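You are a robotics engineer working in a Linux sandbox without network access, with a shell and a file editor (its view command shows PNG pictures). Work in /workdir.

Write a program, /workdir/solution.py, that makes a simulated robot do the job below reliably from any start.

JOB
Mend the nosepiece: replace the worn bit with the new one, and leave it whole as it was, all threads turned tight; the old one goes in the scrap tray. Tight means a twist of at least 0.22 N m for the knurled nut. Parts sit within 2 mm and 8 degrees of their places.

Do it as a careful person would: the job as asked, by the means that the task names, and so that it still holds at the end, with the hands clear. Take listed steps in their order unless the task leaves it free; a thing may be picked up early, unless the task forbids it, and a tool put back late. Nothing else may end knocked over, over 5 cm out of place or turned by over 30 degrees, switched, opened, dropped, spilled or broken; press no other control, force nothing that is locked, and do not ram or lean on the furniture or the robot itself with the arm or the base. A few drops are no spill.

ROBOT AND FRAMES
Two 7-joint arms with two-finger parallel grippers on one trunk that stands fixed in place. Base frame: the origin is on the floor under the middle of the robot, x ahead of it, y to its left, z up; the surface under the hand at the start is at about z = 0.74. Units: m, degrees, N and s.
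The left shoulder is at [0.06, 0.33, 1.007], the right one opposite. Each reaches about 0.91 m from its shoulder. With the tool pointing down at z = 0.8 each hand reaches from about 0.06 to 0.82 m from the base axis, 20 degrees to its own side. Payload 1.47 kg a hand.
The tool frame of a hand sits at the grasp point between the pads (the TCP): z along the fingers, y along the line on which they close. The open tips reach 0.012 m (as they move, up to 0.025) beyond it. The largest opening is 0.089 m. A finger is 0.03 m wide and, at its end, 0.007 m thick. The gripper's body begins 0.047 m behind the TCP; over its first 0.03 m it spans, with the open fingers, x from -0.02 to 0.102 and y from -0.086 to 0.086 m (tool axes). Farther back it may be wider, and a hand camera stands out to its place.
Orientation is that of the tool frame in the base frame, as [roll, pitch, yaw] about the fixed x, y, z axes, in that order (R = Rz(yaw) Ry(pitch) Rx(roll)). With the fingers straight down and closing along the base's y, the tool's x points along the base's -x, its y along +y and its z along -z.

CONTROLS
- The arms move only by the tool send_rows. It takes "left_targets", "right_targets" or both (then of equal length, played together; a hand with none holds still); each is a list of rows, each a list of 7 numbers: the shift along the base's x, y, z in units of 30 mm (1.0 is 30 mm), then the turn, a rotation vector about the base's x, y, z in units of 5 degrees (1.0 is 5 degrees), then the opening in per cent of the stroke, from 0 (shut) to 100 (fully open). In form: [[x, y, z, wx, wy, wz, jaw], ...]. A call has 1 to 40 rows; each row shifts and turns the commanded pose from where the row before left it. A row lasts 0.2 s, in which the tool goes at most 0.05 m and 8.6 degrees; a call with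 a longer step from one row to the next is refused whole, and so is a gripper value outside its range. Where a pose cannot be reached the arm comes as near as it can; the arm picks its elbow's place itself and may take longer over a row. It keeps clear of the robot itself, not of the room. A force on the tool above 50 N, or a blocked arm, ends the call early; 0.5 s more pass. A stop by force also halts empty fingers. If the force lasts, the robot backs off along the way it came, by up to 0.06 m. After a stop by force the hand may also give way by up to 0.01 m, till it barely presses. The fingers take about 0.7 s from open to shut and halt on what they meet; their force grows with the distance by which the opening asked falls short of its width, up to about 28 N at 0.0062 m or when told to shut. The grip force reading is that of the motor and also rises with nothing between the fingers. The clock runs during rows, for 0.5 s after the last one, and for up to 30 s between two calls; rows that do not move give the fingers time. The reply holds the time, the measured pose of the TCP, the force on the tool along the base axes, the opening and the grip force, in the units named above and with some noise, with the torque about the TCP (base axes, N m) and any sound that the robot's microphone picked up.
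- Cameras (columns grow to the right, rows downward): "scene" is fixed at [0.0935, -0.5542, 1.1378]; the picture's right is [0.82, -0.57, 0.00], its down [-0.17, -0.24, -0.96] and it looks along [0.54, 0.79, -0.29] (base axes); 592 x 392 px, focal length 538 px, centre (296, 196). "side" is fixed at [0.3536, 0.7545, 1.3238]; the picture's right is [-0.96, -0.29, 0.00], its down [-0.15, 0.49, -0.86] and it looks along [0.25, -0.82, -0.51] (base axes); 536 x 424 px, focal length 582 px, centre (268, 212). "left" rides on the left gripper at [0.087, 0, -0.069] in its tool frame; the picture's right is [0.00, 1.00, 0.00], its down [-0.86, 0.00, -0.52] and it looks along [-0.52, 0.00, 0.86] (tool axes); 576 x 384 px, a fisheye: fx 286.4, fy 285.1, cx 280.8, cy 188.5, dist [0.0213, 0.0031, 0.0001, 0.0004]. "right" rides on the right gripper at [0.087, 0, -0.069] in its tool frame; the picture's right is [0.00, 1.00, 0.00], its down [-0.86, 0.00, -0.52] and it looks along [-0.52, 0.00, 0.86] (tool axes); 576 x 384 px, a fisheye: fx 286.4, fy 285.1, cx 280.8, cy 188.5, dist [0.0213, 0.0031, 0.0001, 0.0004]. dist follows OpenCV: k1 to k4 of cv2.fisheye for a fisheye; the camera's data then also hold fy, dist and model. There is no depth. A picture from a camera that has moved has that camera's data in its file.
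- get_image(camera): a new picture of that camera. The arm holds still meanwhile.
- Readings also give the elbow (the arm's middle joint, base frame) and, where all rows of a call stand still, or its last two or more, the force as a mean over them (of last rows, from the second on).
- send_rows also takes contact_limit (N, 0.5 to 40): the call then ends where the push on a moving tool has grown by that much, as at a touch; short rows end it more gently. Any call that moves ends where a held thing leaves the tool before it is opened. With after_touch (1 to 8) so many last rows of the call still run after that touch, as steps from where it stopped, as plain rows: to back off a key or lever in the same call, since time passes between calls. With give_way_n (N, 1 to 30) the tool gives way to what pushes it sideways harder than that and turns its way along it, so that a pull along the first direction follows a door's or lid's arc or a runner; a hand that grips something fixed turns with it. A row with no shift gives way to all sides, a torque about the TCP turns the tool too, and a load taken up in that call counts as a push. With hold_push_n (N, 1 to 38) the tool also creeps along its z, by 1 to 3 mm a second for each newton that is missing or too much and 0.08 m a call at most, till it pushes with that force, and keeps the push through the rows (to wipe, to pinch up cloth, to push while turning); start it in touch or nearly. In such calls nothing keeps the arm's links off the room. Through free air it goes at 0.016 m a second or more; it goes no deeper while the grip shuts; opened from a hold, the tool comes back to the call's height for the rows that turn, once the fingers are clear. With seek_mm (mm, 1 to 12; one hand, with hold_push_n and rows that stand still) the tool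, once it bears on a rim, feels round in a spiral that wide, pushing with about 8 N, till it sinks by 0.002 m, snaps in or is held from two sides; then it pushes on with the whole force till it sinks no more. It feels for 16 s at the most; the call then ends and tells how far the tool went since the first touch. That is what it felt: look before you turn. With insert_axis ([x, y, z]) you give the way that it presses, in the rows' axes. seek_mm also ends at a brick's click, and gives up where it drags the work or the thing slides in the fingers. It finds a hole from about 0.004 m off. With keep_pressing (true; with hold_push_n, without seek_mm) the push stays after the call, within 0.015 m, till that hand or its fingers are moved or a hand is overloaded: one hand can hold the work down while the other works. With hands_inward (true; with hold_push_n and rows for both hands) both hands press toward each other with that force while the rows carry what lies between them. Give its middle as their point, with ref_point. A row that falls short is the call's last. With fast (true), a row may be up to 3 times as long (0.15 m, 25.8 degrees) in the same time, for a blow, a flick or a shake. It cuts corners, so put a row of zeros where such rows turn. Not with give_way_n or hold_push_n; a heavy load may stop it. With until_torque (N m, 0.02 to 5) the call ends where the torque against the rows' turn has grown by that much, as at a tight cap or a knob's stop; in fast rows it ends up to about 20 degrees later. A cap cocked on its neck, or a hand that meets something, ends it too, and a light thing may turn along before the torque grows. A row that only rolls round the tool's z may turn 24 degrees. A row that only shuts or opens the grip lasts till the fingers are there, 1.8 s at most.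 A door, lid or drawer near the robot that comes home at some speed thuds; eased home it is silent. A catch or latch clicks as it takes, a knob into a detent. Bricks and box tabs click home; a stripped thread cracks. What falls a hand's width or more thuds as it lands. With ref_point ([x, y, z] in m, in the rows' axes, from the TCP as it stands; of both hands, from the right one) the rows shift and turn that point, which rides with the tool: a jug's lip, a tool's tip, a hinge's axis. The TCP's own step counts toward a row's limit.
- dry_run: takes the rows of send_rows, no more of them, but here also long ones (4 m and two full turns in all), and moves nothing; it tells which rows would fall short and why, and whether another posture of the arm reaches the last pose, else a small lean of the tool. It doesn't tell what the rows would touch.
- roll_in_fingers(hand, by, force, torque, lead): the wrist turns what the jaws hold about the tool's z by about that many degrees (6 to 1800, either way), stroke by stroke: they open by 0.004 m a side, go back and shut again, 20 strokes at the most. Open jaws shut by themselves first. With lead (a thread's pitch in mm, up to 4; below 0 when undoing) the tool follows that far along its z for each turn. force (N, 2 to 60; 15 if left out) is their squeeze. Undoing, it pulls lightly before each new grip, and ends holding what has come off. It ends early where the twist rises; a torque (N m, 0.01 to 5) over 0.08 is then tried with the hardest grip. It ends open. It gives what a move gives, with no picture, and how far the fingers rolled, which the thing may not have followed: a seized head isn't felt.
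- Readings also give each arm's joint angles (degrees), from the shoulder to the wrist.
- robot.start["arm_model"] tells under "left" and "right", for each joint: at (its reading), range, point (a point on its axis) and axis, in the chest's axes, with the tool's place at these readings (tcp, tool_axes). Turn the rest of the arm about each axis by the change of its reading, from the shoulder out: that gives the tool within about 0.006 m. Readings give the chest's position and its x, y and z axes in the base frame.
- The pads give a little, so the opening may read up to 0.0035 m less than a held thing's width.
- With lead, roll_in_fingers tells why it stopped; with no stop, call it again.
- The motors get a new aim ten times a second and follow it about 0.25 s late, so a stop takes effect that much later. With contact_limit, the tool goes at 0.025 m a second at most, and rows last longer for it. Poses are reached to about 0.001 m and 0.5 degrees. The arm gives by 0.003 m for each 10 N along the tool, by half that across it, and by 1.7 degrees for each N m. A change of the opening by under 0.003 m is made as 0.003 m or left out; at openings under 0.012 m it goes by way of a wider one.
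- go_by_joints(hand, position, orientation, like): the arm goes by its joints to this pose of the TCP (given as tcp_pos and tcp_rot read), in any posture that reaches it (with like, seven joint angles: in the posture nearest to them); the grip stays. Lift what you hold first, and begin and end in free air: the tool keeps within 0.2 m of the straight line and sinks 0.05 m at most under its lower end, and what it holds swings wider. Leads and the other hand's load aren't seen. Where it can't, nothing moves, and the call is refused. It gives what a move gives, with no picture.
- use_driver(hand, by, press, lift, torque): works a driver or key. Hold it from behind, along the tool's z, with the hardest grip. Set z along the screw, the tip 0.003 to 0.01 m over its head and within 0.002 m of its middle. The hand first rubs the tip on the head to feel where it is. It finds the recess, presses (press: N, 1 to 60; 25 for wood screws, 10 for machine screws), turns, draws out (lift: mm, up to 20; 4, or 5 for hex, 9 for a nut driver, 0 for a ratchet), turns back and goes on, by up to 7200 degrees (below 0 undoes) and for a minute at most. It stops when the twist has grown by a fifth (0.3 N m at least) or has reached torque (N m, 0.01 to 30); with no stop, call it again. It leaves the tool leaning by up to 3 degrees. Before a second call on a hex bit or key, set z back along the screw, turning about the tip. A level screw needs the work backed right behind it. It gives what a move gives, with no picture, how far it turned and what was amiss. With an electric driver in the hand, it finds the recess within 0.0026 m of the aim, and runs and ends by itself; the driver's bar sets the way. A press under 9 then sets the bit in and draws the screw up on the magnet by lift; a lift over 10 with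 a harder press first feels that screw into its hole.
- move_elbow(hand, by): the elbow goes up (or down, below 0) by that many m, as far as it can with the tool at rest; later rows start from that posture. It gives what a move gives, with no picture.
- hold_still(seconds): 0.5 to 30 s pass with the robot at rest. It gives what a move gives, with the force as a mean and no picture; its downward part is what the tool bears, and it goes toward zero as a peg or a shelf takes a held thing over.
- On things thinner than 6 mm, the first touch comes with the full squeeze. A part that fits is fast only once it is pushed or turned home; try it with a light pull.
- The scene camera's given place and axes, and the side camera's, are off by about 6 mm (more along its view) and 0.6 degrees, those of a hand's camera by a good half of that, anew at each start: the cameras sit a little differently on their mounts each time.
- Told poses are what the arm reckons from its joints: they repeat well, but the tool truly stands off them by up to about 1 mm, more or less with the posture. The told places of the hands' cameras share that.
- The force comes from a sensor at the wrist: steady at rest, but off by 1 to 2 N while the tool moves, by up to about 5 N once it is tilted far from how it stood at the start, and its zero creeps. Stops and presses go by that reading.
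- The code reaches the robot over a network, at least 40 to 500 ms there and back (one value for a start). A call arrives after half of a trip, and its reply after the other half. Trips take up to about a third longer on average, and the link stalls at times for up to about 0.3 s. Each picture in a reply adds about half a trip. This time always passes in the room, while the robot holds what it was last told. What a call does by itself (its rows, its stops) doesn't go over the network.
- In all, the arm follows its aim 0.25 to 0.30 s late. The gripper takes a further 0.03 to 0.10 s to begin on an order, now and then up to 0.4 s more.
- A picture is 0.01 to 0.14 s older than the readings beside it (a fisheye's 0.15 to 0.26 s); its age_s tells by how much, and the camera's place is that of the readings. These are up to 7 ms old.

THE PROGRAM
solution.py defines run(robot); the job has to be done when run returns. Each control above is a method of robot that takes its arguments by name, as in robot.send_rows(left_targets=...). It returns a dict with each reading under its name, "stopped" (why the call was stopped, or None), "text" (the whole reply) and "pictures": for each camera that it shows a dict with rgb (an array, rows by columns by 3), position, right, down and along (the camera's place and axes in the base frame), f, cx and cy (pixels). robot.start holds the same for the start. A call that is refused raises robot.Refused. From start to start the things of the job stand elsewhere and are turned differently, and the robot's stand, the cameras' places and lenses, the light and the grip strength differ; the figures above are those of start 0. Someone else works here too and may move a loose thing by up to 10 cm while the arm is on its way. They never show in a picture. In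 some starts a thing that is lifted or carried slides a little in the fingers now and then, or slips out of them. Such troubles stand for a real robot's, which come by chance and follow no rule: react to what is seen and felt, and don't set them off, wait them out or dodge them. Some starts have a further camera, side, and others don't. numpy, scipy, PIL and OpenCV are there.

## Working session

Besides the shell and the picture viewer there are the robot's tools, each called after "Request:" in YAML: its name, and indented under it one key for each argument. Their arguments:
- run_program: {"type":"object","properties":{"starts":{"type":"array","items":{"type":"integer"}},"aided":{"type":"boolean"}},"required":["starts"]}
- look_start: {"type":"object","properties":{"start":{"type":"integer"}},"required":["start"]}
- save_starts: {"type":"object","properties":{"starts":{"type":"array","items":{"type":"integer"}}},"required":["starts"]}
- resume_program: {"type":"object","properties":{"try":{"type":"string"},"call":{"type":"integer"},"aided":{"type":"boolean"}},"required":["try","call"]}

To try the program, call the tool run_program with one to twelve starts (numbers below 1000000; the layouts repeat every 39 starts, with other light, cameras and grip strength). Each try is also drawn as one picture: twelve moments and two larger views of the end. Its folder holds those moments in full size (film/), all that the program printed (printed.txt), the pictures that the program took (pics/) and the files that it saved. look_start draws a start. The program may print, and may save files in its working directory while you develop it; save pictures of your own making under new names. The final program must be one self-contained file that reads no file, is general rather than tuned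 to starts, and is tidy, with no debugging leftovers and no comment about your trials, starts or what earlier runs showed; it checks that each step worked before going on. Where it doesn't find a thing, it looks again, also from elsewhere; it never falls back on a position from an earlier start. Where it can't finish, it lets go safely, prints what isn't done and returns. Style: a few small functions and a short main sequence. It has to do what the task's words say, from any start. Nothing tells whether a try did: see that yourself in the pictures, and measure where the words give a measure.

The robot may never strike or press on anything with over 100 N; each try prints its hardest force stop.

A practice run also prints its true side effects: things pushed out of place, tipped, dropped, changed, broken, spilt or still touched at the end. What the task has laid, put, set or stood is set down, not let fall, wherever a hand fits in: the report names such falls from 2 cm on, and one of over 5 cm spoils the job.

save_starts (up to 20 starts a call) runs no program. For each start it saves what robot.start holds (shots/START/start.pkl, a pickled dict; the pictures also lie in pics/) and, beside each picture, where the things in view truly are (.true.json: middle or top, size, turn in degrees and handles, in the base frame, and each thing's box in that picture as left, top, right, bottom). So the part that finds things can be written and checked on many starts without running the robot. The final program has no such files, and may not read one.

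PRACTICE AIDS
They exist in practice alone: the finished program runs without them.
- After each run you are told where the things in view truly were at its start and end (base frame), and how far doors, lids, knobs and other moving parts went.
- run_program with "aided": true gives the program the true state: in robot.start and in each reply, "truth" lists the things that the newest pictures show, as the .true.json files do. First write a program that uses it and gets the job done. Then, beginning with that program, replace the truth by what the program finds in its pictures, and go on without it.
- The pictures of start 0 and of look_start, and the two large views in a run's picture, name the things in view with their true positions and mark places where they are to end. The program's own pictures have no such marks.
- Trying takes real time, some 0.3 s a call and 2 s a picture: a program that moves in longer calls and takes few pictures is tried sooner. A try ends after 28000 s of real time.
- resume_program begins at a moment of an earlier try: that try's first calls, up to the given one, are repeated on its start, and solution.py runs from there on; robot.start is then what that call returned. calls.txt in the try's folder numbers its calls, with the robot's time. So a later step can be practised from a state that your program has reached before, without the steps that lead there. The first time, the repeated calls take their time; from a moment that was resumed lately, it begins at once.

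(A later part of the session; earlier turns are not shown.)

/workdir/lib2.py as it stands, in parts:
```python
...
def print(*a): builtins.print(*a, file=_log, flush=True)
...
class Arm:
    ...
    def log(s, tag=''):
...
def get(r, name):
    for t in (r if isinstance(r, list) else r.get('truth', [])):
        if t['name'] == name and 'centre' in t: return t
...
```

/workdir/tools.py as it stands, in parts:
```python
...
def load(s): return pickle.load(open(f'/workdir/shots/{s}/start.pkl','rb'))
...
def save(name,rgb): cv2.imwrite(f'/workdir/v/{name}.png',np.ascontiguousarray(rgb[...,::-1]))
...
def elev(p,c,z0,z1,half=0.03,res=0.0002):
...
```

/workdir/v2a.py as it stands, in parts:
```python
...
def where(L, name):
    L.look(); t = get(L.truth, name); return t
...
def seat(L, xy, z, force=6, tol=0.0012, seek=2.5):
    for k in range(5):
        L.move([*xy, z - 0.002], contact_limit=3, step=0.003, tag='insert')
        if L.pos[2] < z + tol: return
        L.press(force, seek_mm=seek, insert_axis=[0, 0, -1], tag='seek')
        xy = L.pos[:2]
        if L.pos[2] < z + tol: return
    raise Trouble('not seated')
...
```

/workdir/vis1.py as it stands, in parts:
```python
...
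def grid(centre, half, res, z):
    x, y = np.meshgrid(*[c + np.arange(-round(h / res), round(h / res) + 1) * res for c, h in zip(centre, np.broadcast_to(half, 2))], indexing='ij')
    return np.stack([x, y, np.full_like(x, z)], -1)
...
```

View /workdir/v/ring.png

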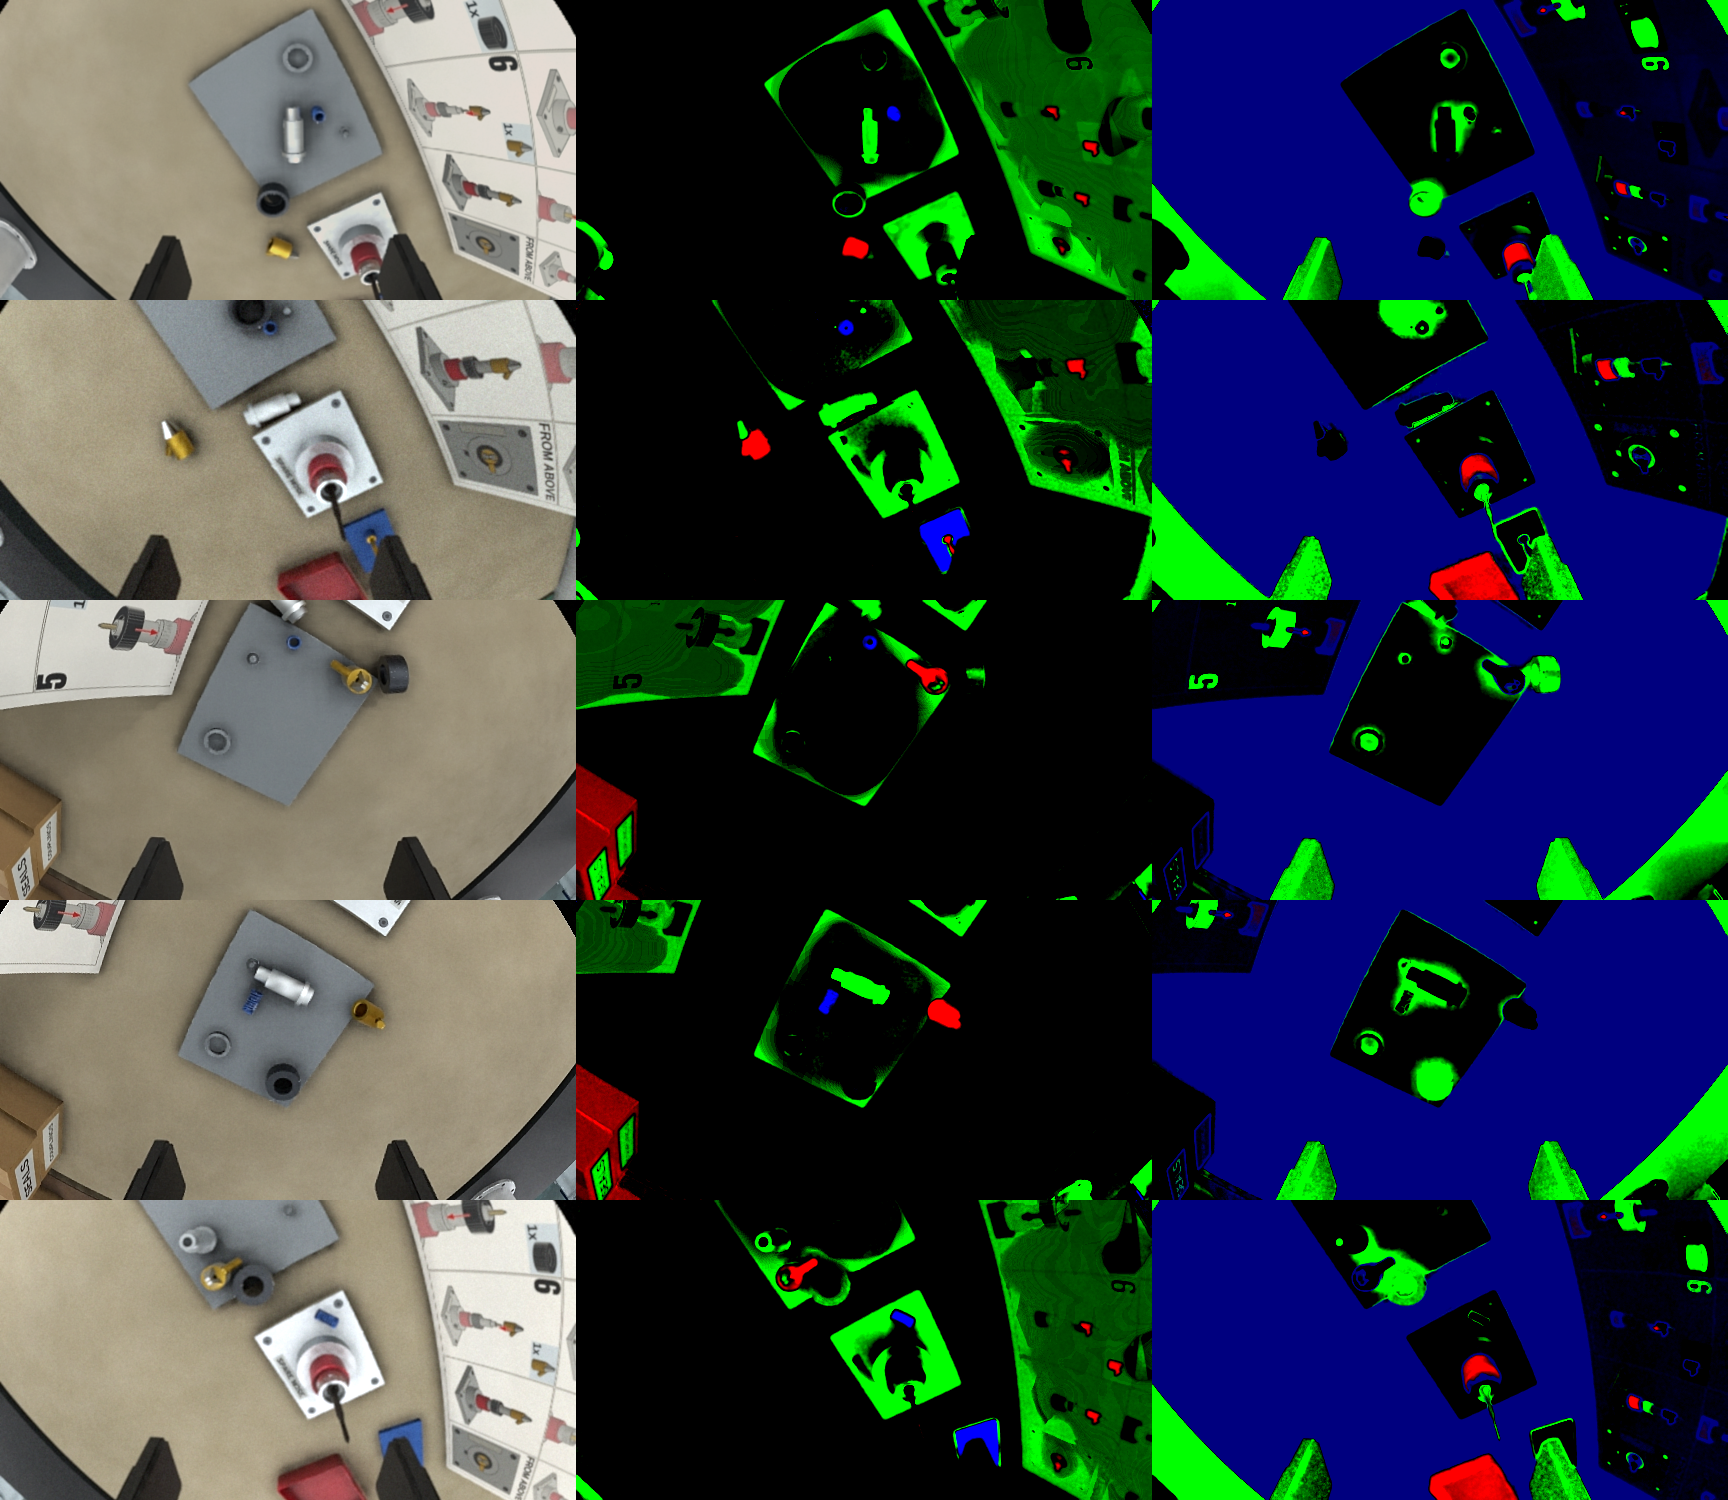

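```bash
cd /workdir; cat > t3.py <<'E'
import pickle,glob,numpy as np,sys,cv2,tools
ims=[]
D=pickle.load(open(f'runs/021_start17/data.pkl','rb')); A=D['A']
for k,j in ((2,0),(2,1),(2,2),(4,0),(4,2)):
    ims.append(tools.elev(D['rings'][k]['pics'][j],A,0.745,0.895,0.03,0.00016))
B=D['rings'][1]['xy']
for k,j in ((0,0),(0,1),(0,2),(4,0),(4,1)):
    ims.append(tools.elev(D['rings'][k]['pics'][j],B,0.74,0.84,0.03,0.00016))
tools.save('ring',tools.grid(ims,5)[:1570])
E
python3 t3.py
```

```text
(no output)
```

View /workdir/v/ring.png

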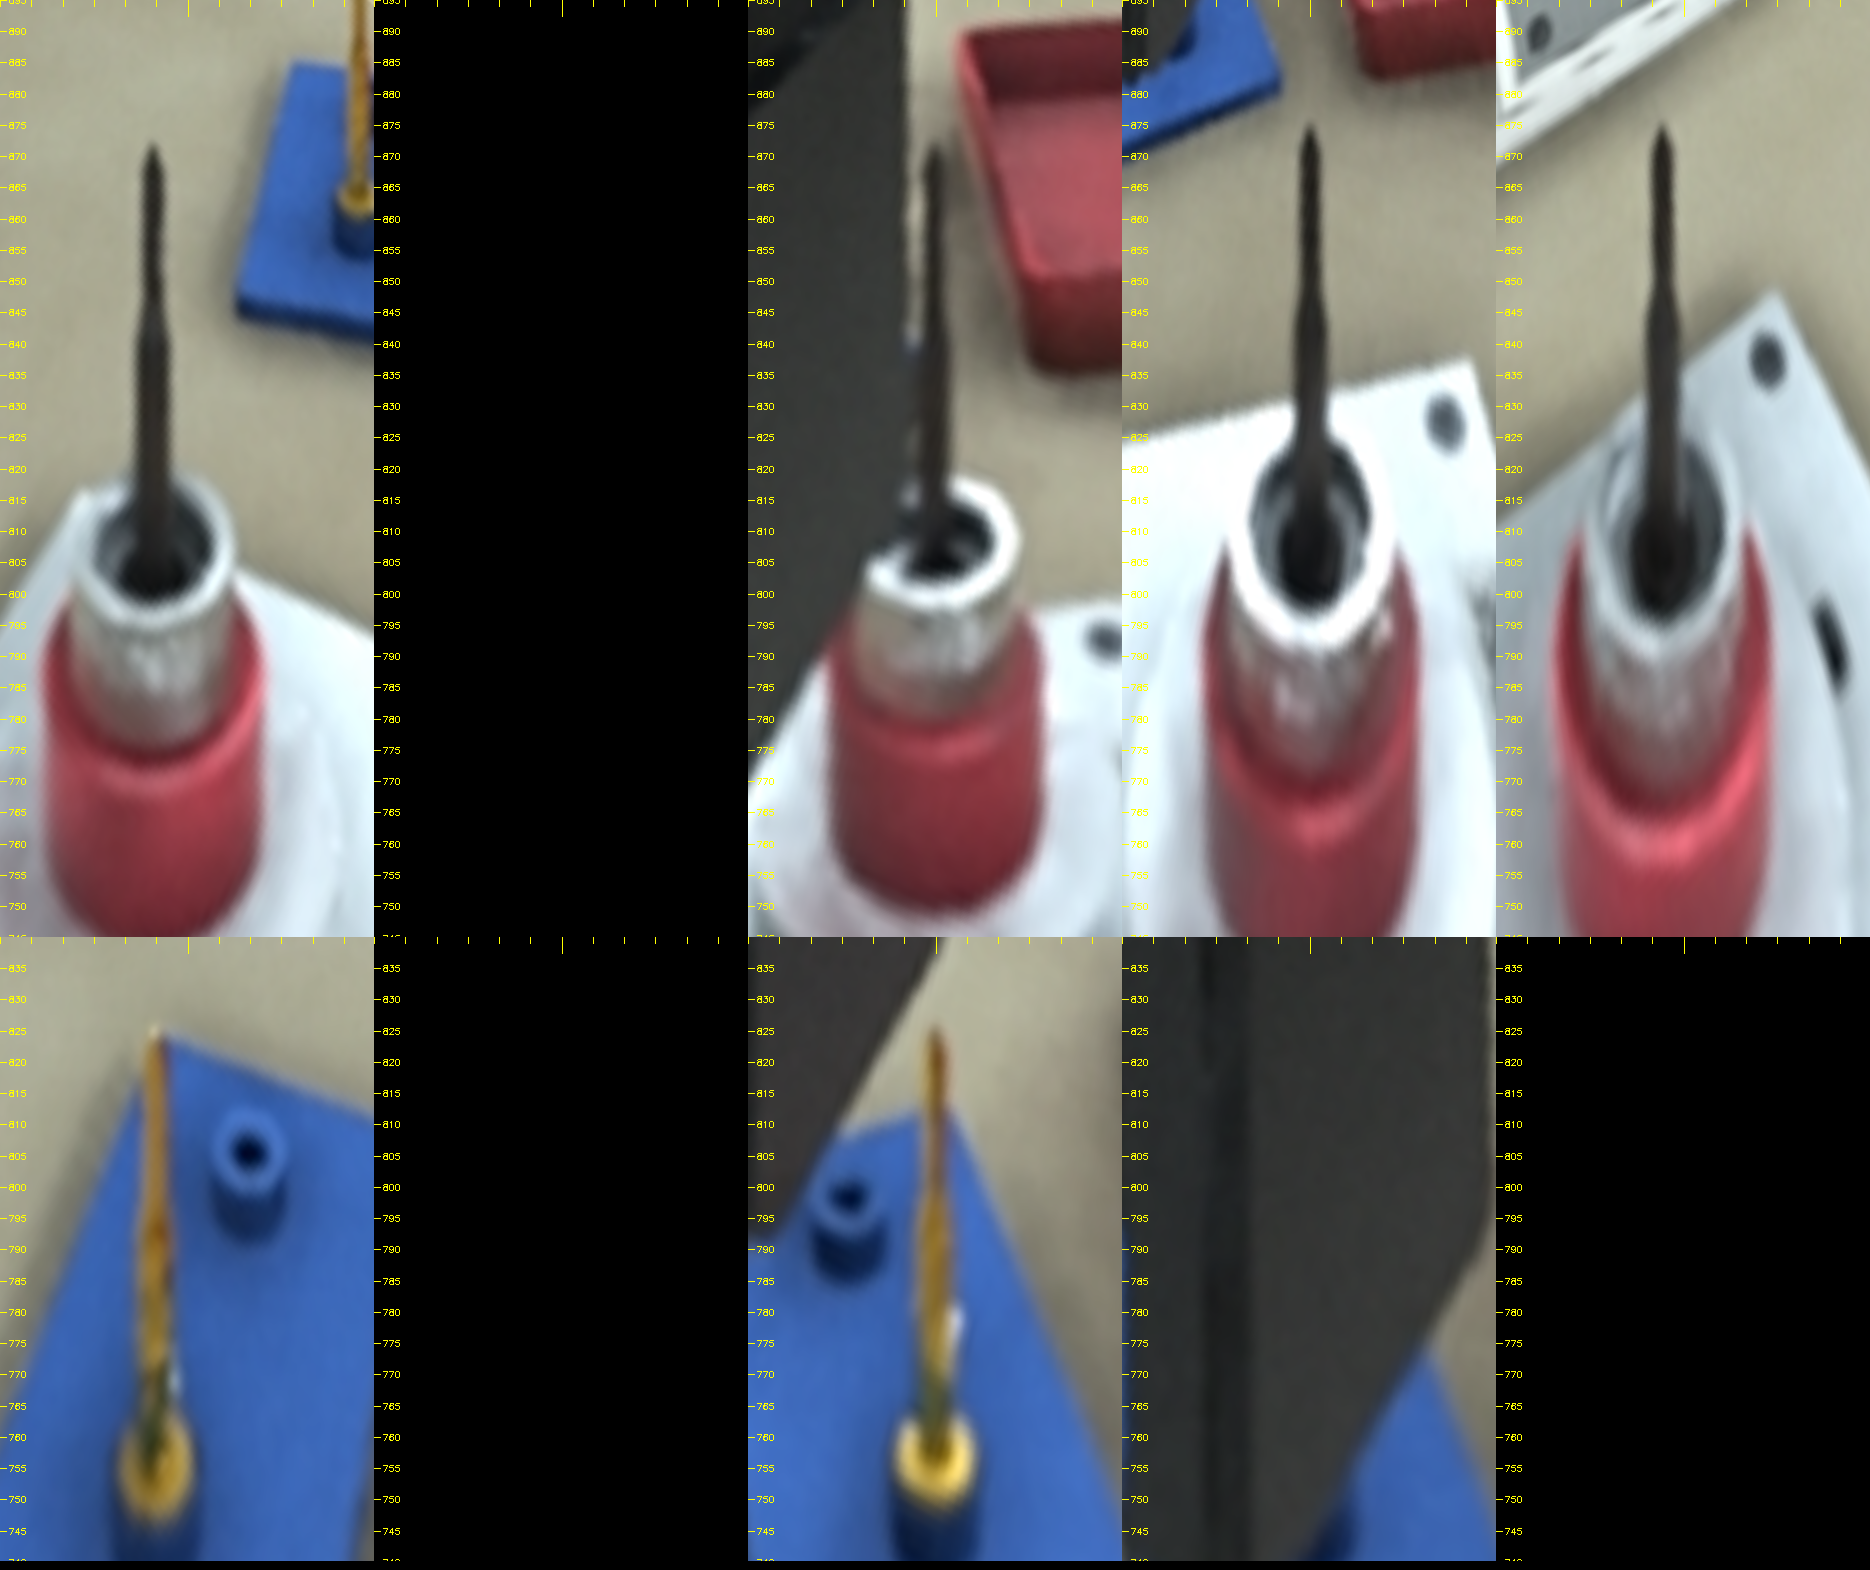

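```bash
cd /workdir; cat > p1_head.py <<'E'
"""Replaces the worn bit of the nosepiece with the left hand, guided by its camera and by touch.

The jaw head, nut, guide tube and spring come off and are stood on the bench; the worn bit goes
into the scrap tray, the new one into the nose, and the parts go back in reverse order.
Lengths are in metres and angles in degrees.
"""
from dataclasses import dataclass
from itertools import product

import cv2
import numpy as np
from scipy.optimize import least_squares
from scipy.spatial.transform import Rotation

UP = np.array([0.0, 0.0, 1.0])
STROKE = 0.089          # widest opening of the fingers
FINGER = 0.025          # the nearly shut fingertips reach this far beyond the TCP
SHOULDER = np.array([0.06, 0.33])
BOLTS = np.array([[0.04, 0.05], [0.04, -0.05], [-0.04, -0.05], [-0.04, 0.05]])   # from the nose's axis
PLATE = 0.012           # top of the fixture's plate, over the bench
TRAVEL = 0.22           # height of the TCP over the bench at which a load clears the nose
TRIES = 6


class Trouble(Exception):
    """A step cannot be finished."""


class Slipped(Trouble):
    """The load has left the fingers."""


@dataclass(frozen=True)
class Part:
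    name: str
    material: str
    profile: tuple      # cylinders (from, to, radius) along its axis, from the foot up
    length: float
    width: float        # across the place where it is gripped
    hold: float         # height of the TCP over its foot when it is gripped upright
    seat: float         # height of its foot over the bench when it is in the nose
    feeler: float       # opening at which the fingertips rest on its top


BIT_PROFILE = ((0, 0.05, 0.003), (0.01, 0.013, 0.0055), (0.05, 0.082, 0.002))
TUBE_PROFILE = ((0, 0.042, 0.0093), (0.01, 0.013, 0.0125), (0.042, 0.054, 0.007))
JAW_HEAD = Part('jaw head', 'brass', ((0, 0.025, 0.011),), 0.043, 0.022, 0.029, 0.110, 0.0)
NUT = Part('knurled nut', 'black', ((0, 0.018, 0.018),), 0.018, 0.036, 0.029, 0.069, 0.028)
TUBE = Part('guide tube', 'steel', TUBE_PROFILE, 0.054, 0.0187, 0.043, 0.068, 0.009)
SPRING = Part('return spring', 'blue', ((0, 0.022, 0.006),), 0.022, 0.012, 0.0365, 0.069, 0.009)
WORN_BIT = Part('worn bit', 'dark', BIT_PROFILE, 0.082, 0.006, 0.042, 0.056, 0.0)
NEW_BIT = Part('new bit', 'brass', BIT_PROFILE, 0.082, 0.006, 0.042, 0.056, 0.0)


# ---------------------------------------------------------------- geometry

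def toward(angle):
    return np.array([np.cos(np.radians(angle)), np.sin(np.radians(angle))])


def bearing(xy):
    return np.degrees(np.arctan2(xy[1], xy[0]))


def turned(xy, angle):
    return np.asarray(xy) @ np.array([toward(angle), toward(angle + 90)])


def wrapped(angle, middle):
    return middle + (angle - middle + 180) % 360 - 180


def distance(a, b):
    return np.linalg.norm(np.subtract(a[:2], b[:2]))


def grid(middle, half, step, z):
    """Level grid of points: rows run along x, columns along y."""
    line = np.arange(-round(half / step), round(half / step) + 1) * step
    x, y = np.meshgrid(middle[0] + line, middle[1] + line, indexing='ij')
    return np.stack([x, y, np.full_like(x, z)], -1)


def blur(image, sigma):
    return cv2.GaussianBlur(image, (0, 0), sigma)


def ramp(value, zero, one):
    return np.clip((value - zero) / (one - zero), 0, 1)


E
cat > p2_vision.py <<'E'
# ---------------------------------------------------------------- seeing

class View:
    """A picture of the hand's fisheye camera; mount is the camera's shift and turn on its seat."""

    CLEAR_ROWS = 230    # the fingers hide what lies below

    def __init__(self, picture, mount, bench_colour):
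        self.picture, self.bench_colour, self.maps = picture, bench_colour, {}
        self.rgb = picture['rgb'].astype(np.float32)
        self.set_mount(mount)

    def set_mount(self, mount):
        axes = np.array([self.picture[k] for k in ('right', 'down', 'along')])
        self.eye = self.picture['position'] + mount[:3] @ axes
        self.axes = axes.T @ Rotation.from_rotvec(mount[3:]).as_matrix()

    def pixels(self, points):
        lens, p = self.picture, (points - self.eye) @ self.axes
        radius = np.hypot(p[..., 0], p[..., 1]) + 1e-9
        angle = np.arctan2(radius, p[..., 2])
        scale = angle * np.polyval([*lens['dist'][::-1], 1], angle ** 2) / radius
        return p[..., :2] * scale[..., None] * [lens['f'], lens['fy']] + [lens['cx'], lens['cy']]

    def sees(self, points):
        u, v = np.moveaxis(self.pixels(points), -1, 0)
        return (v > 0) & (v < self.CLEAR_ROWS) & (abs(u - self.picture['cx']) < 240)

    def sample(self, image, points):
        return cv2.remap(image, self.pixels(points).astype(np.float32), None, cv2.INTER_LINEAR)

    def shades(self, rgb):
        """Brightness, red over blue and red over green, as logarithms relative to the bench."""
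        r, g, b = np.moveaxis(np.log((rgb + 4.0) / (self.bench_colour + 4)), -1, 0)
        return g, r - b, r - g

    def map_of(self, material):
        """How much each pixel looks like the material, from 0 to 1."""
        if material not in self.maps:
            light, warm, red = self.shades(blur(self.rgb, 0.7))
            grey = ramp(warm, -0.07, -0.21) * ramp(warm, -0.9, -0.7)
            redness = red / np.maximum(warm, 0.1)
            if material == 'steel':
                light_round, warm_round, _ = self.shades(cv2.medianBlur(self.picture['rgb'], 61))
                stands_out = np.maximum(ramp(warm_round, -0.22, -0.14), ramp(light - light_round, 0.05, 0.2))
                like = grey * ramp(light, -0.85, -0.6) * stands_out
            elif material == 'black':
                like = np.maximum(grey * ramp(light, -0.35, -0.6), ramp(light, -1.1, -1.4) * ramp(warm, 0.3, 0.1))
            else:
                like = {'brass': ramp(warm, 0.1, 0.55) * ramp(redness, 0.75, 0.55),
                        'blue': ramp(warm, -0.5, -0.9),
                        'dark': ramp(light, -0.45, -0.85) * ramp(abs(warm), 0.7, 0.4),
                        'red': ramp(red, 0.3, 0.7) * ramp(redness, 0.6, 0.8),
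                        'bench': ramp(abs(warm), 0.2, 0.1) * ramp(light, -1.0, -0.7)}[material]
            self.maps[material] = like.astype(np.float32)
        return self.maps[material]


def hull(views, material, points):
    """How much the points look like the material in every view that sees them."""
    seen = np.array([view.sees(points) for view in views])
    like = np.array([view.sample(view.map_of(material), points) for view in views])
    return np.where(seen, like, 1).min(0) * seen.any(0)


def dark_spots(plan, step):
    """How much darker each place of a plan view is than a ring round it."""
    light = np.log(plan.mean(2) + 8)
    soft = blur(light, 0.001 / step)
    ring = [np.roll(soft, np.round(toward(a) * 0.007 / step).astype(int), (0, 1)) for a in range(0, 360, 30)]
    return np.sort(ring, 0)[2] - blur(light, 0.002 / step)


def spot_fixture(view, middle, half, z, turns):
    """The likeliest place of the plate's four bolts round a red body: score, [x, y] and turn."""
    points = grid(middle, half, 0.001, z)
    spots = cv2.dilate(np.clip(dark_spots(view.sample(view.rgb, points), 0.001), 0, 0.25), np.ones((3, 3)))
    body = blur(view.sample(view.rgb, points + 0.035 * UP), 4) + 8
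    red = np.clip(np.log(body[..., 0] / body[..., 1]) - 0.2, 0, 0.3)
    found = []
    for turn in turns:
        shifts = np.round(turned(BOLTS, turn) / 0.001).astype(int)
        score = blur(red + sum(np.roll(spots, -shift, (0, 1)) for shift in shifts), 1)
        found.append((score.max(), points.reshape(-1, 3)[score.argmax(), :2], turn))
    return max(found, key=lambda f: f[0])


def bolt_pixel(view, xy, z):
    """The exact pixel of the bolt near a place, or None where it is hidden."""
    points = grid(xy, 0.016, 0.00025, z)
    plan = view.sample(view.rgb, points)
    spots = dark_spots(plan, 0.00025)[40:-40, 40:-40]
    middle = points[40:-40, 40:-40].reshape(-1, 3)[spots.argmax()]
    if spots.max() < 0.15 or not view.sees(middle):
        return None
    light = plan.mean(2)
    for _ in range(3):
        off = np.linalg.norm(points - middle, axis=-1)
        dark, bright = np.median(light[off < 0.0035]), np.median(light[(off > 0.006) & (off < 0.0075)])
        weight = (ramp(light, bright * 0.75 + dark * 0.25, bright * 0.25 + dark * 0.75) + 1e-6) * (off < 0.006)
        middle = np.average(points.reshape(-1, 3), 0, weight.ravel())
    return view.pixels(middle)


def calibrate(views, xy, turn, z):
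    """Fits the camera's mount and the fixture's place to the bolts: mount, [x, y], turn; or None."""
    marks = []
    for view in views:
        _, seen_at, _ = spot_fixture(view, xy, 0.09, z, [turn])
        marks += [(view, bolt, bolt_pixel(view, seen_at + turned(bolt, turn), z)) for bolt in BOLTS]
    marks = [mark for mark in marks if mark[2] is not None]

    def misfit(v):
        for view in views:
            view.set_mount(v[:6])
        errors = [view.pixels(np.r_[v[6:8] + turned(bolt, v[8]), z]) - pixel for view, bolt, pixel in marks]
        return np.r_[np.ravel(errors) / 0.4, v[:6] / [0.004, 0.004, 0.007, 0.007, 0.007, 0.007]]

    fit = least_squares(misfit, np.r_[np.zeros(6), xy, turn], loss='cauchy', x_scale=[0.001] * 8 + [0.3])
    good = np.linalg.norm(misfit(fit.x)[:-6].reshape(-1, 2), axis=1) < 2.5
    return (fit.x[:6], fit.x[6:8], fit.x[8]) if good.sum() >= 7 else None


@dataclass
class Pose:
    """Where a part is. Standing, its feed tube points along heading; lying, its top end does."""
    part: Part
    values: np.ndarray  # the middle's x, y, z, then heading, tilt and roll
    match: float = 0.0

    @property
    def middle(self):
        return self.values[:3]

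    @property
    def heading(self):
        return self.values[3]

    @property
    def upright(self):
        return self.values[4] < 45

    def place(self, points):
        """From the part's own axes, with the origin at its foot, into the base frame."""
        turn = Rotation.from_euler('ZYZ', self.values[3:], degrees=True).as_matrix()
        return (np.asarray(points) - UP * self.part.length / 2) @ turn.T + self.middle


def outline(part):
    """The part as convex pieces, each the points of two circles."""
    circle = np.array([[*toward(a), 0] for a in range(0, 360, 20)])
    pieces = [np.r_[circle * r + low * UP, circle * r + high * UP] for low, high, r in part.profile]
    if part is JAW_HEAD:
        disc = Rotation.from_euler('y', -45, degrees=True).apply(circle * 0.003)
        pieces.append(np.r_[disc + [0.009, 0, 0.022], disc + [0.025, 0, 0.007]])
    return np.array(pieces)


def overlap(view, material, pieces):
    """Intersection over union of the pieces' silhouette with the material in and round it."""
    pixels, like = view.pixels(pieces), view.map_of(material)
    low = np.maximum(pixels.min((0, 1)).astype(int) - 7, 0)
    high = np.minimum(pixels.max((0, 1)).astype(int) + 8, (like.shape[1], view.CLEAR_ROWS))
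    like = like[low[1]:high[1], low[0]:high[0]]
    if min(like.shape) < 2:
        return 0.0
    fine = np.zeros(np.multiply(like.shape, 4), np.uint8)
    for piece in pixels:
        cv2.fillConvexPoly(fine, cv2.convexHull(np.round((piece - low) * 4 + 1.5).astype(np.int32)), 255)
    shape = cv2.resize(fine, like.shape[::-1], interpolation=cv2.INTER_AREA) / np.float32(255)
    common = (shape * like).sum()
    return common / (shape.sum() + (like * cv2.dilate(shape, np.ones((13, 13)))).sum() - common + 1e-6)


def refined(views, pose, steps, rounds):
    """Moves a pose, in steps that halve from round to round, to where its silhouettes fit best."""
    part, pieces = pose.part, outline(pose.part)
    views = [view for view in views if view.sees(pose.middle)]

    def scored(values):
        shape = Pose(part, values).place(pieces)
        return Pose(part, values, sum(overlap(v, part.material, shape) for v in views) / max(len(views), 1))

    best = scored(pose.values)
    for size, _, move in product(0.5 ** np.arange(rounds), range(2), np.diag(steps)[np.nonzero(steps)]):
        for step in (move * size, -move * size):
            while (trial := scored(best.values + step)).match > best.match + 1e-4:
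                best = trial
    return best


def blobs(views, material, xy, bench):
    """Middles and long axes of the patches of a material that the views agree on."""
    for height in (0.006, 0.02, 0.05):
        points = grid(xy, 0.25, 0.0015, bench + height)
        count, labels, stats, _ = cv2.connectedComponentsWithStats(np.uint8(hull(views, material, points) > 0.4))
        for label in range(1, count):
            if 4 <= stats[label, cv2.CC_STAT_AREA] <= 1300:
                patch = points[labels == label][:, :2]
                yield patch.mean(0), bearing(np.linalg.eigh(np.cov(patch.T))[1][:, 1])


def guesses(part, xy, axis, bench):
    """The ways in which a part may stand or lie at a place."""
    radius = max(r for _, _, r in part.profile)
    headings = axis + np.arange(0, 360, 45)
    poses = [(part.length / 2, heading, 0, 0) for heading in (headings if part is JAW_HEAD else [0])]
    poses += product([radius], headings, [90], (-76, 76) if part is JAW_HEAD else [0])
    return [Pose(part, np.array([*xy, bench + 0.002 + z, *angles])) for z, *angles in poses]


def locate(views, part, xy, bench, ruled_out):
    """The pose that best explains the views, or None."""
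    def improved(pose, rounds):
        heading = 12 if part is JAW_HEAD or not pose.upright else 0
        tilt = 0 if pose.upright else 6
        return refined(views, pose, [0.002, 0.002, 0.003, heading, tilt, 2 * tilt * (part is JAW_HEAD)], rounds)

    poses = [pose for middle, axis in blobs(views, part.material, xy, bench) if not ruled_out(middle)
             for pose in guesses(part, middle, axis, bench)]
    for rounds, keep in ((0, 24), (1, 5), (4, 1)):
        poses = [improved(pose, rounds) for pose in poses]
        poses = sorted((p for p in poses if not ruled_out(p.middle)), key=lambda p: -p.match)[:keep]
    return poses[0] if poses else None


def upside_down(views, nut):
    """Whether a standing nut shows its wide bore."""
    def light(radius):
        ring = nut.place([[[*toward(a) * radius, NUT.length] for a in range(0, 360, 15)]])
        return np.median([view.sample(view.rgb, ring) for view in views])
    return light(0.0118) < 0.7 * light(0.0158)


E
cat p1_head.py p2_vision.py > vis.py
cat > t5.py <<'E'
from vis import *
import pickle,glob,time
np.set_printoptions(suppress=True,precision=1,linewidth=220)
for f in sorted(glob.glob('runs/021_start*/data.pkl')):
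    D=pickle.load(open(f,'rb')); A=D['A']; m=np.zeros(6)
    V=[View(p,m,None) for p in D['rings'][0]['pics']]
    b=np.median(V[0].sample(V[0].rgb,grid(A+[-0.09,0.05],0.02,0.002,0.74)).reshape(-1,3),0)
    m,xy,turn=calibrate(V,A+[0.003,-0.002],0,0.752)
    print(f,m[:3]*1000,np.degrees(m[3:]),(xy-A)*1000,round(turn,2))
    V=[View(p,m,b) for p in D['rings'][0]['pics']]
    js=[refined(V,Pose(JAW_HEAD,np.array([*xy,0.8715,h,0,0])),[0,0,0,12,0,0],4) for h in range(0,360,45)]
    j=max(js,key=lambda p:p.match); print('   jaw heading',wrapped(j.heading,0),round(j.match,2))
    for r in D['rings'][1:]:
        V=[View(p,m,b) for p in r['pics']]
        for part in ([NEW_BIT] if r['tag']=='holder' else [JAW_HEAD,NUT,TUBE,SPRING]):
            t=r['truth'].get(part.name); t0=time.time()
            if not t or distance(t['centre'],r['xy'])>0.13: continue
            p=locate(V,part,r['xy'],0.74,lambda q: distance(q,A)<0.025)
            if p is None: print('   none',part.name); continue
            c=p.place([0.008*(part is JAW_HEAD),0,part.length/2]); e=(c-t['centre'])*1000
            print('  ','!!' if np.abs(e).max()>3 else '  ',r['tag'],f'{part.name:14}',f'm {p.match:.2f}','err',e,'ang',p.values[3:],'true',t['yaw'],t['tilt'],'off',int(distance(t['centre'],r['xy'])*1000),f'{time.time()-t0:.1f}s',upside_down(V,p) if part is NUT and p.upright else '')
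E
python3 t5.py
```

```text
runs/021_start1/data.pkl [-1.6  3.4  0.1] [-0.1 -0.1 -0. ] [0.1 0.7] 0.27
   jaw heading 0.0 0.64
      holder new bit        m 0.40 err [-0.8  0.8 -1.9] ang [0. 0. 0.] true -91.0 0 off 0 0.4s 
      parked jaw head       m 0.53 err [ 1.   0.2 -0.3] ang [358.7   0.    0. ] true -90.0 0 off 63 0.6s 
   !! parked knurled nut    m 0.72 err [ 0.8 -1.8 -4.5] ang [474.8 141.    0. ] true -89.0 0 off 67 0.5s 
   !! parked guide tube     m 0.60 err [  23.7 -137.2  -22. ] ang [ 3.7 90.   0. ] true -90.0 0 off 35 0.8s 
      parked return spring  m 0.81 err [0.4 1.4 0.4] ang [0. 0. 0.] true -90.0 0 off 40 0.4s 
runs/021_start10/data.pkl [-0.7  1.6  1.9] [-0.  0.  0.] [ 0.2 -1.2] 0.1
   jaw heading 0.0 0.63
   !! holder new bit        m 0.59 err [238.   58.8 -39.6] ang [ 33.4 126.8   0. ] true -68.0 0 off 0 0.4s 
      parked jaw head       m 0.55 err [ 0.7 -1.1  0.9] ang [361.5   0.    0. ] true -90.0 0 off 63 0.6s 
   !! parked knurled nut    m 0.69 err [  2.2 -10.3   6. ] ang [165.7 145.5   0. ] true -88.0 0 off 68 0.5s 
   !! parked guide tube     m 0.58 err [  27.1 -222.9  -15.6] ang [302.4 105.    0. ] true -89.0 0 off 35 0.7s 
      parked return spring  m 0.81 err [ 0.5 -0.1  0.4] ang [0. 0. 0.] true -90.0 0 off 40 0.4s 
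      fallen jaw head       m 0.54 err [ 0.9 -0.7  2. ] ang [362.8   0.    0. ] true -90.0 0 off 63 0.5s 
   !! fallen knurled nut    m 0.67 err [  3.7 -10.3   6. ] ang [ 60.7 135.    0. ] true -88.0 0 off 68 0.5s 
   !! fallen guide tube     m 0.67 err [  84.2 -196.3  -21.3] ang [289.8 108.    0. ] true -89.0 0 off 35 0.6s 
      fallen return spring  m 0.73 err [ 0.4 -0.6  0.4] ang [0. 0. 0.] true -89.0 0 off 59 0.3s 
      fallen jaw head       m 0.56 err [ 0.3 -0.2  1.6] ang [358.   0.   0.] true -90.0 0 off 73 0.5s 
runs/021_start14/data.pkl [-0.8  2.1  1.1] [-0.1 -0.   0. ] [-0.5 -0.3] -0.05
   jaw heading -1.5 0.64
      holder new bit        m 0.43 err [-0.5  0.4 -1.5] ang [0. 0. 0.] true -81.0 0 off 0 0.4s 
      parked jaw head       m 0.57 err [-0.1 -0.6  1.2] ang [361.   0.   0.] true -90.0 0 off 64 0.6s 
   !! parked knurled nut    m 0.69 err [ 4.9 -4.6 12.8] ang [ 66.8 141.    0. ] true -88.0 0 off 68 0.5s 
   !! parked guide tube     m 0.63 err [ 165.7 -204.   -21.3] ang [265.7  76.5   0. ] true -90.0 0 off 35 0.6s 
      parked return spring  m 0.80 err [-1.1  0.3  0.8] ang [0. 0. 0.] true -91.0 0 off 41 0.3s 
      fallen jaw head       m 0.59 err [-0.7 -1.3  2. ] ang [364.1   0.    0. ] true -91.0 0 off 78 0.6s 
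      fallen knurled nut    m 0.74 err [-2.1 -1.7  0.5] ang [ 35.  100.5   0. ] true -52.0 90 off 116 0.6s 
      fallen guide tube     m 0.73 err [-1.2 -0.3  1.2] ang [341.2  97.5   0. ] true 88.0 95 off 119 0.6s 
      fallen return spring  m 0.67 err [-1.4  0.7  1.5] ang [0. 0. 0.] true -92.0 0 off 77 0.3s 
   !! fallen jaw head       m 0.56 err [-0.7 -1.4  3.5] ang [361.1   0.    0. ] true -91.0 0 off 59 0.6s 
      fallen knurled nut    m 0.75 err [0.4 0.4 0.1] ang [218.3  92.2   0. ] true -52.0 90 off 63 0.6s 
      fallen guide tube     m 0.78 err [-0.7  0.1  0.5] ang [343.1  93.8   0. ] true 88.0 95 off 75 0.7s 
      fallen return spring  m 0.68 err [-0.4  0.3  0.7] ang [0. 0. 0.] true -92.0 0 off 69 0.3s 
runs/021_start15/data.pkl [ 1.   0.8 -3.5] [-0.  0. -0.] [-0.2 -0.2] -0.09
   jaw heading 0.0 0.64
      holder new bit        m 0.38 err [-0.8  1.2  0. ] ang [0. 0. 0.] true -100.0 0 off 0 0.4s 
      parked jaw head       m 0.56 err [-0.5  0.   1.2] ang [362.4   0.    0. ] true -90.0 0 off 63 0.5s 
   !! parked knurled nut    m 0.73 err [ 1.3 -0.2  3. ] ang [ 76.1 144.    0. ] true -91.0 0 off 69 0.5s 
      parked guide tube     m 0.57 err [-0.9 -0.1  2.6] ang [0. 0. 0.] true -98.0 0 off 34 0.6s 
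      parked return spring  m 0.77 err [ 0.1  0.6 -0.5] ang [485.9 180.    0. ] true -90.0 0 off 40 0.3s 
      fallen jaw head       m 0.58 err [ 0.4 -0.6  2. ] ang [364.1   0.    0. ] true -90.0 0 off 63 0.6s 
   !! fallen knurled nut    m 0.66 err [0.2 2.2 6. ] ang [351.7 159.    0. ] true -92.0 0 off 83 0.5s 
   !! fallen guide tube     m 0.64 err [  15.7 -114.9  -19. ] ang [176.8  96.    0. ] true -115.0 0 off 34 0.8s 
   !! fallen jaw head       m 0.55 err [0.1 0.3 3.5] ang [-1.8  0.   0. ] true -90.0 0 off 73 0.5s 
   !! fallen knurled nut    m 0.77 err [0.2 2.3 4.1] ang [ 78.2 150.    0. ] true -92.0 0 off 47 0.5s 
   !! fallen guide tube     m 0.68 err [  15.2 -116.7  -22.8] ang [-184.    94.5    0. ] true -115.0 0 off 109 0.7s 
      fallen return spring  m 0.60 err [ 0.7 -1.  -2. ] ang [120.6 105.    0. ] true -146.0 90 off 45 0.4s 
runs/021_start17/data.pkl [ -1.1   0.9 -10.3] [0.  0.1 0.1] [0.3 0.2] 0.35
   jaw heading 0.0 0.64
   !! holder new bit        m 0.62 err [-63.1 194.6 -42.3] ang [141.6 129.    0. ] true -76.0 0 off 0 0.4s 
      parked jaw head       m 0.54 err [0.9 0.  0.5] ang [362.8   0.    0. ] true -90.0 0 off 64 0.6s 
   !! parked knurled nut    m 0.76 err [284.   26.4  -4.5] ang [151.3  87.    0. ] true -88.0 0 off 67 0.4s 
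   !! parked guide tube     m 0.57 err [152.9  95.1 -19. ] ang [245.8  78.    0. ] true -90.0 0 off 36 0.8s 
      parked return spring  m 0.75 err [-0.3  0.3 -0.4] ang [0. 0. 0.] true -63.0 0 off 40 0.3s 
   !! fallen knurled nut    m 0.84 err [2.2 1.6 3. ] ang [211.3   6.    0. ] true -174.0 180 off 88 0.6s True
   !! fallen guide tube     m 0.65 err [-0.6 -0.2  3.7] ang [62. 87.  0.] true -25.0 95 off 13 0.8s 
      fallen return spring  m 0.79 err [0.2 0.3 0.8] ang [0. 0. 0.] true -66.0 0 off 36 0.3s 
   !! fallen jaw head       m 0.79 err [-7.6 17.5  1.3] ang [471.   86.2  67. ] true -151.0 90 off 82 0.7s 
      fallen knurled nut    m 0.85 err [1.  1.6 1.1] ang [445.4 162.    0. ] true -174.0 180 off 73 0.6s 
   !! fallen guide tube     m 0.63 err [  28.  -125.    -7.5] ang [174.  81.   0.] true -25.0 95 off 117 1.0s 
runs/021_start18/data.pkl [-0.5 -1.7 -2.9] [-0.1 -0.  -0. ] [-0.5 -1. ] 0.13
   jaw heading 0.0 0.64
   !! holder new bit        m 0.59 err [211.7 196.2 -41.5] ang [204.9  64.5   0. ] true -94.0 0 off 0 0.4s 
   !! parked jaw head       m 0.55 err [-0.1 -0.6  3.5] ang [361.2   0.    0. ] true -90.0 0 off 63 0.6s 
   !! parked knurled nut    m 0.76 err [-0.  -3.5  0.8] ang [126.8 138.    0. ] true -75.0 0 off 67 0.5s 
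   !! parked guide tube     m 0.54 err [227.4 -76.3 -23.5] ang [336.1 129.    0. ] true -90.0 0 off 34 0.7s 
      parked return spring  m 0.80 err [-0.3 -1.1  0.8] ang [0. 0. 0.] true -90.0 0 off 39 0.4s 
      fallen jaw head       m 0.56 err [ 0.1 -1.3  2.4] ang [362.8   0.    0. ] true -90.0 0 off 63 0.6s 
   !! fallen knurled nut    m 0.75 err [-0.5 -3.6  0. ] ang [118.3 138.    0. ] true -75.0 0 off 67 0.5s 
   !! fallen guide tube     m 0.61 err [   9.4 -218.4   -2.5] ang [200.6 111.    0. ] true -90.0 0 off 34 0.6s 
      fallen return spring  m 0.76 err [-0.8 -0.3  2.3] ang [-150.8   86.2    0. ] true -59.0 90 off 59 0.4s 
   !! fallen jaw head       m 0.55 err [-0.7 -0.6  3.1] ang [359.9   0.    0. ] true -90.0 0 off 73 0.5s 
runs/021_start3/data.pkl [ 0.8  0.1 -6.1] [0.  0.1 0. ] [-0.2 -0. ] -0.06
   jaw heading -1.5 0.65
      holder new bit        m 0.47 err [-0.7  1.1 -1.5] ang [0. 0. 0.] true -80.0 0 off 0 0.4s 
      parked jaw head       m 0.59 err [-0.  -0.4  2. ] ang [361.   0.   0.] true -90.0 0 off 63 0.6s 
   !! parked knurled nut    m 0.70 err [ 4.4 -6.3 12. ] ang [167.2 136.5   0. ] true -83.0 0 off 68 0.6s 
   !! parked guide tube     m 0.66 err [  12.4 -211.3    3.5] ang [330.3 109.5   0. ] true -90.0 0 off 34 0.6s 
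      parked return spring  m 0.82 err [-0.3 -0.   0.2] ang [325.7 177.    0. ] true -90.0 0 off 40 0.4s 
   !! fallen jaw head       m 0.70 err [5.7 0.9 8.2] ang [175.1   0.    0. ] true -89.0 119 off 97 0.5s 
   !! fallen knurled nut    m 0.75 err [ 0.2 -1.   4.5] ang [164.7 144.    0. ] true -78.0 0 off 62 0.6s 
      fallen guide tube     m 0.69 err [-1.1  0.3  1.5] ang [  4.1 101.2   0. ] true -74.0 95 off 42 0.7s 
      fallen return spring  m 0.77 err [-0.3  0.1  1.5] ang [91.8 92.2  0. ] true 1.0 90 off 36 0.3s 
   !! fallen jaw head       m 0.82 err [21.7  3.5 -1.9] ang [351.5  64.5  47.5] true -89.0 119 off 100 0.5s 
      fallen guide tube     m 0.66 err [-0.9  1.4  1.1] ang [ 2.9 97.5  0. ] true -74.0 95 off 95 0.8s 
   !! fallen return spring  m 0.68 err [ 1.1  2.7 -3. ] ang [ 82.8 108.    0. ] true 1.0 90 off 129 0.3s 
runs/021_start5/data.pkl [ 2.6  2.2 -8.1] [-0.2  0.2  0.1] [-1.5 -0.7] -0.06
   jaw heading 1.5 0.62
      holder new bit        m 0.40 err [-1.   0.5 -0.4] ang [0. 0. 0.] true -91.0 0 off 0 0.3s 
      parked jaw head       m 0.55 err [-1.2 -0.9  2.4] ang [362.4   0.    0. ] true -90.0 0 off 63 0.6s 
   !! parked knurled nut    m 0.79 err [279.6  22.4   1.5] ang [177.  110.2   0. ] true -90.0 0 off 67 0.5s 
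   !! parked guide tube     m 0.60 err [150.1  96.4 -11.5] ang [ 68.1 102.    0. ] true -90.0 0 off 34 0.6s 
      parked return spring  m 0.77 err [-1.6 -0.9  0.7] ang [0. 0. 0.] true -90.0 0 off 40 0.4s 
      fallen knurled nut    m 0.75 err [-1.4  0.3  0.7] ang [369.7 144.    0. ] true -26.0 180 off 34 0.5s 
      fallen guide tube     m 0.69 err [-1.9  0.3  2.7] ang [352.1  96.    0. ] true 82.0 95 off 113 0.7s 
      fallen return spring  m 0.71 err [-1.2 -0.5  2.6] ang [0. 0. 0.] true -91.0 0 off 56 0.4s 
   !! fallen jaw head       m 0.83 err [ -0.7 -19.    2.8] ang [272.3  90.  -70. ] true -6.0 90 off 116 0.7s 
      fallen knurled nut    m 0.75 err [-2.4  0.5  0. ] ang [ 58.  123.8   0. ] true -26.0 180 off 113 0.7s 
   !! fallen guide tube     m 0.80 err [-1.3  0.5  3.1] ang [351.9  95.2   0. ] true 82.0 95 off 17 0.8s 
   !! fallen return spring  m 0.75 err [-1. -0.  3.] ang [0. 0. 0.] true -91.0 0 off 93 0.4s 
```

```bash
cd /workdir; cat > ov.py <<'E'
import numpy as np, cv2
def overlay(M, view, pose, half=45, k=4, material=None):
    px=view.pixels(pose.place(M.outline(pose.part))); c=np.round(view.pixels(pose.middle)).astype(int)
    T=np.float32([[k,0,(half-c[0])*k+(k-1)/2],[0,k,(half-c[1])*k+(k-1)/2]])
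    a=cv2.warpAffine(np.clip(view.rgb/view.bench_colour*[160,150,125],0,255).astype(np.uint8),T,(2*half*k,)*2,flags=cv2.INTER_CUBIC)
    b=cv2.warpAffine(np.uint8(view.map_of(material or pose.part.material)*255),T,(2*half*k,)*2); b=np.dstack([b]*3)
    for p in px:
        h=cv2.convexHull(np.round(p*k+T[:,2]).astype(np.int32))
        for im in (a,b): cv2.polylines(im,[h],True,(255,0,255),1)
    return np.vstack([a,b])
E
cat > t6.py <<'E'
from vis import *
import vis,pickle,tools,ov
ims=[]
for s,k,v in ((17,4,None),(5,4,None),(14,2,0),(14,0,1)):
    D=pickle.load(open(f'runs/021_start{s}/data.pkl','rb')); A=D['A']; m=np.zeros(6)
    V=[View(p,m,None) for p in D['rings'][0]['pics']]
    b=np.median(V[0].sample(V[0].rgb,grid(A+[-0.09,0.05],0.02,0.002,0.74)).reshape(-1,3),0)
    m,xy,turn=calibrate(V,A+[0.003,-0.002],0,0.752)
    r=D['rings'][k]; V=[View(p,m,b) for p in r['pics']]; t=r['truth']['jaw head']; c=np.array(t['centre'])
    if v is None:
        ps=[refined(V,Pose(JAW_HEAD,np.array([*(c[:2]+turned([0,0.008*sg],h)),0.751,h,90,ro])),[0.002,0.002,0.002,12,0,12],4) for h in ((299,) if s==17 else (84,)) for sg in (1,-1) for ro in (76,-76)]
        p=max(ps,key=lambda p:p.match); print(p.values,p.match,p.place([0.008,0,0.0215])-c)
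    else: p=Pose(JAW_HEAD,np.array([c[0]-0.008,c[1],c[2]+0.0005,0,0,0]))
    ims+=[ov.overlay(vis,w,p,35,4) for w in V]
tools.save('ring',tools.grid(ims,6))
E
python3 t6.py
```

```text
[ 5.40746958e-01  9.41284770e-02  7.53250000e-01  2.99000000e+02
  9.00000000e+01 -7.30000000e+01] 0.8408227 [ 5.57337723e-05 -5.80529003e-04  1.91102636e-03]
[ 0.56220618  0.20841377  0.754      84.         90.         70.        ] 0.85957605 [-0.00027018  0.00019957  0.00226384]
```

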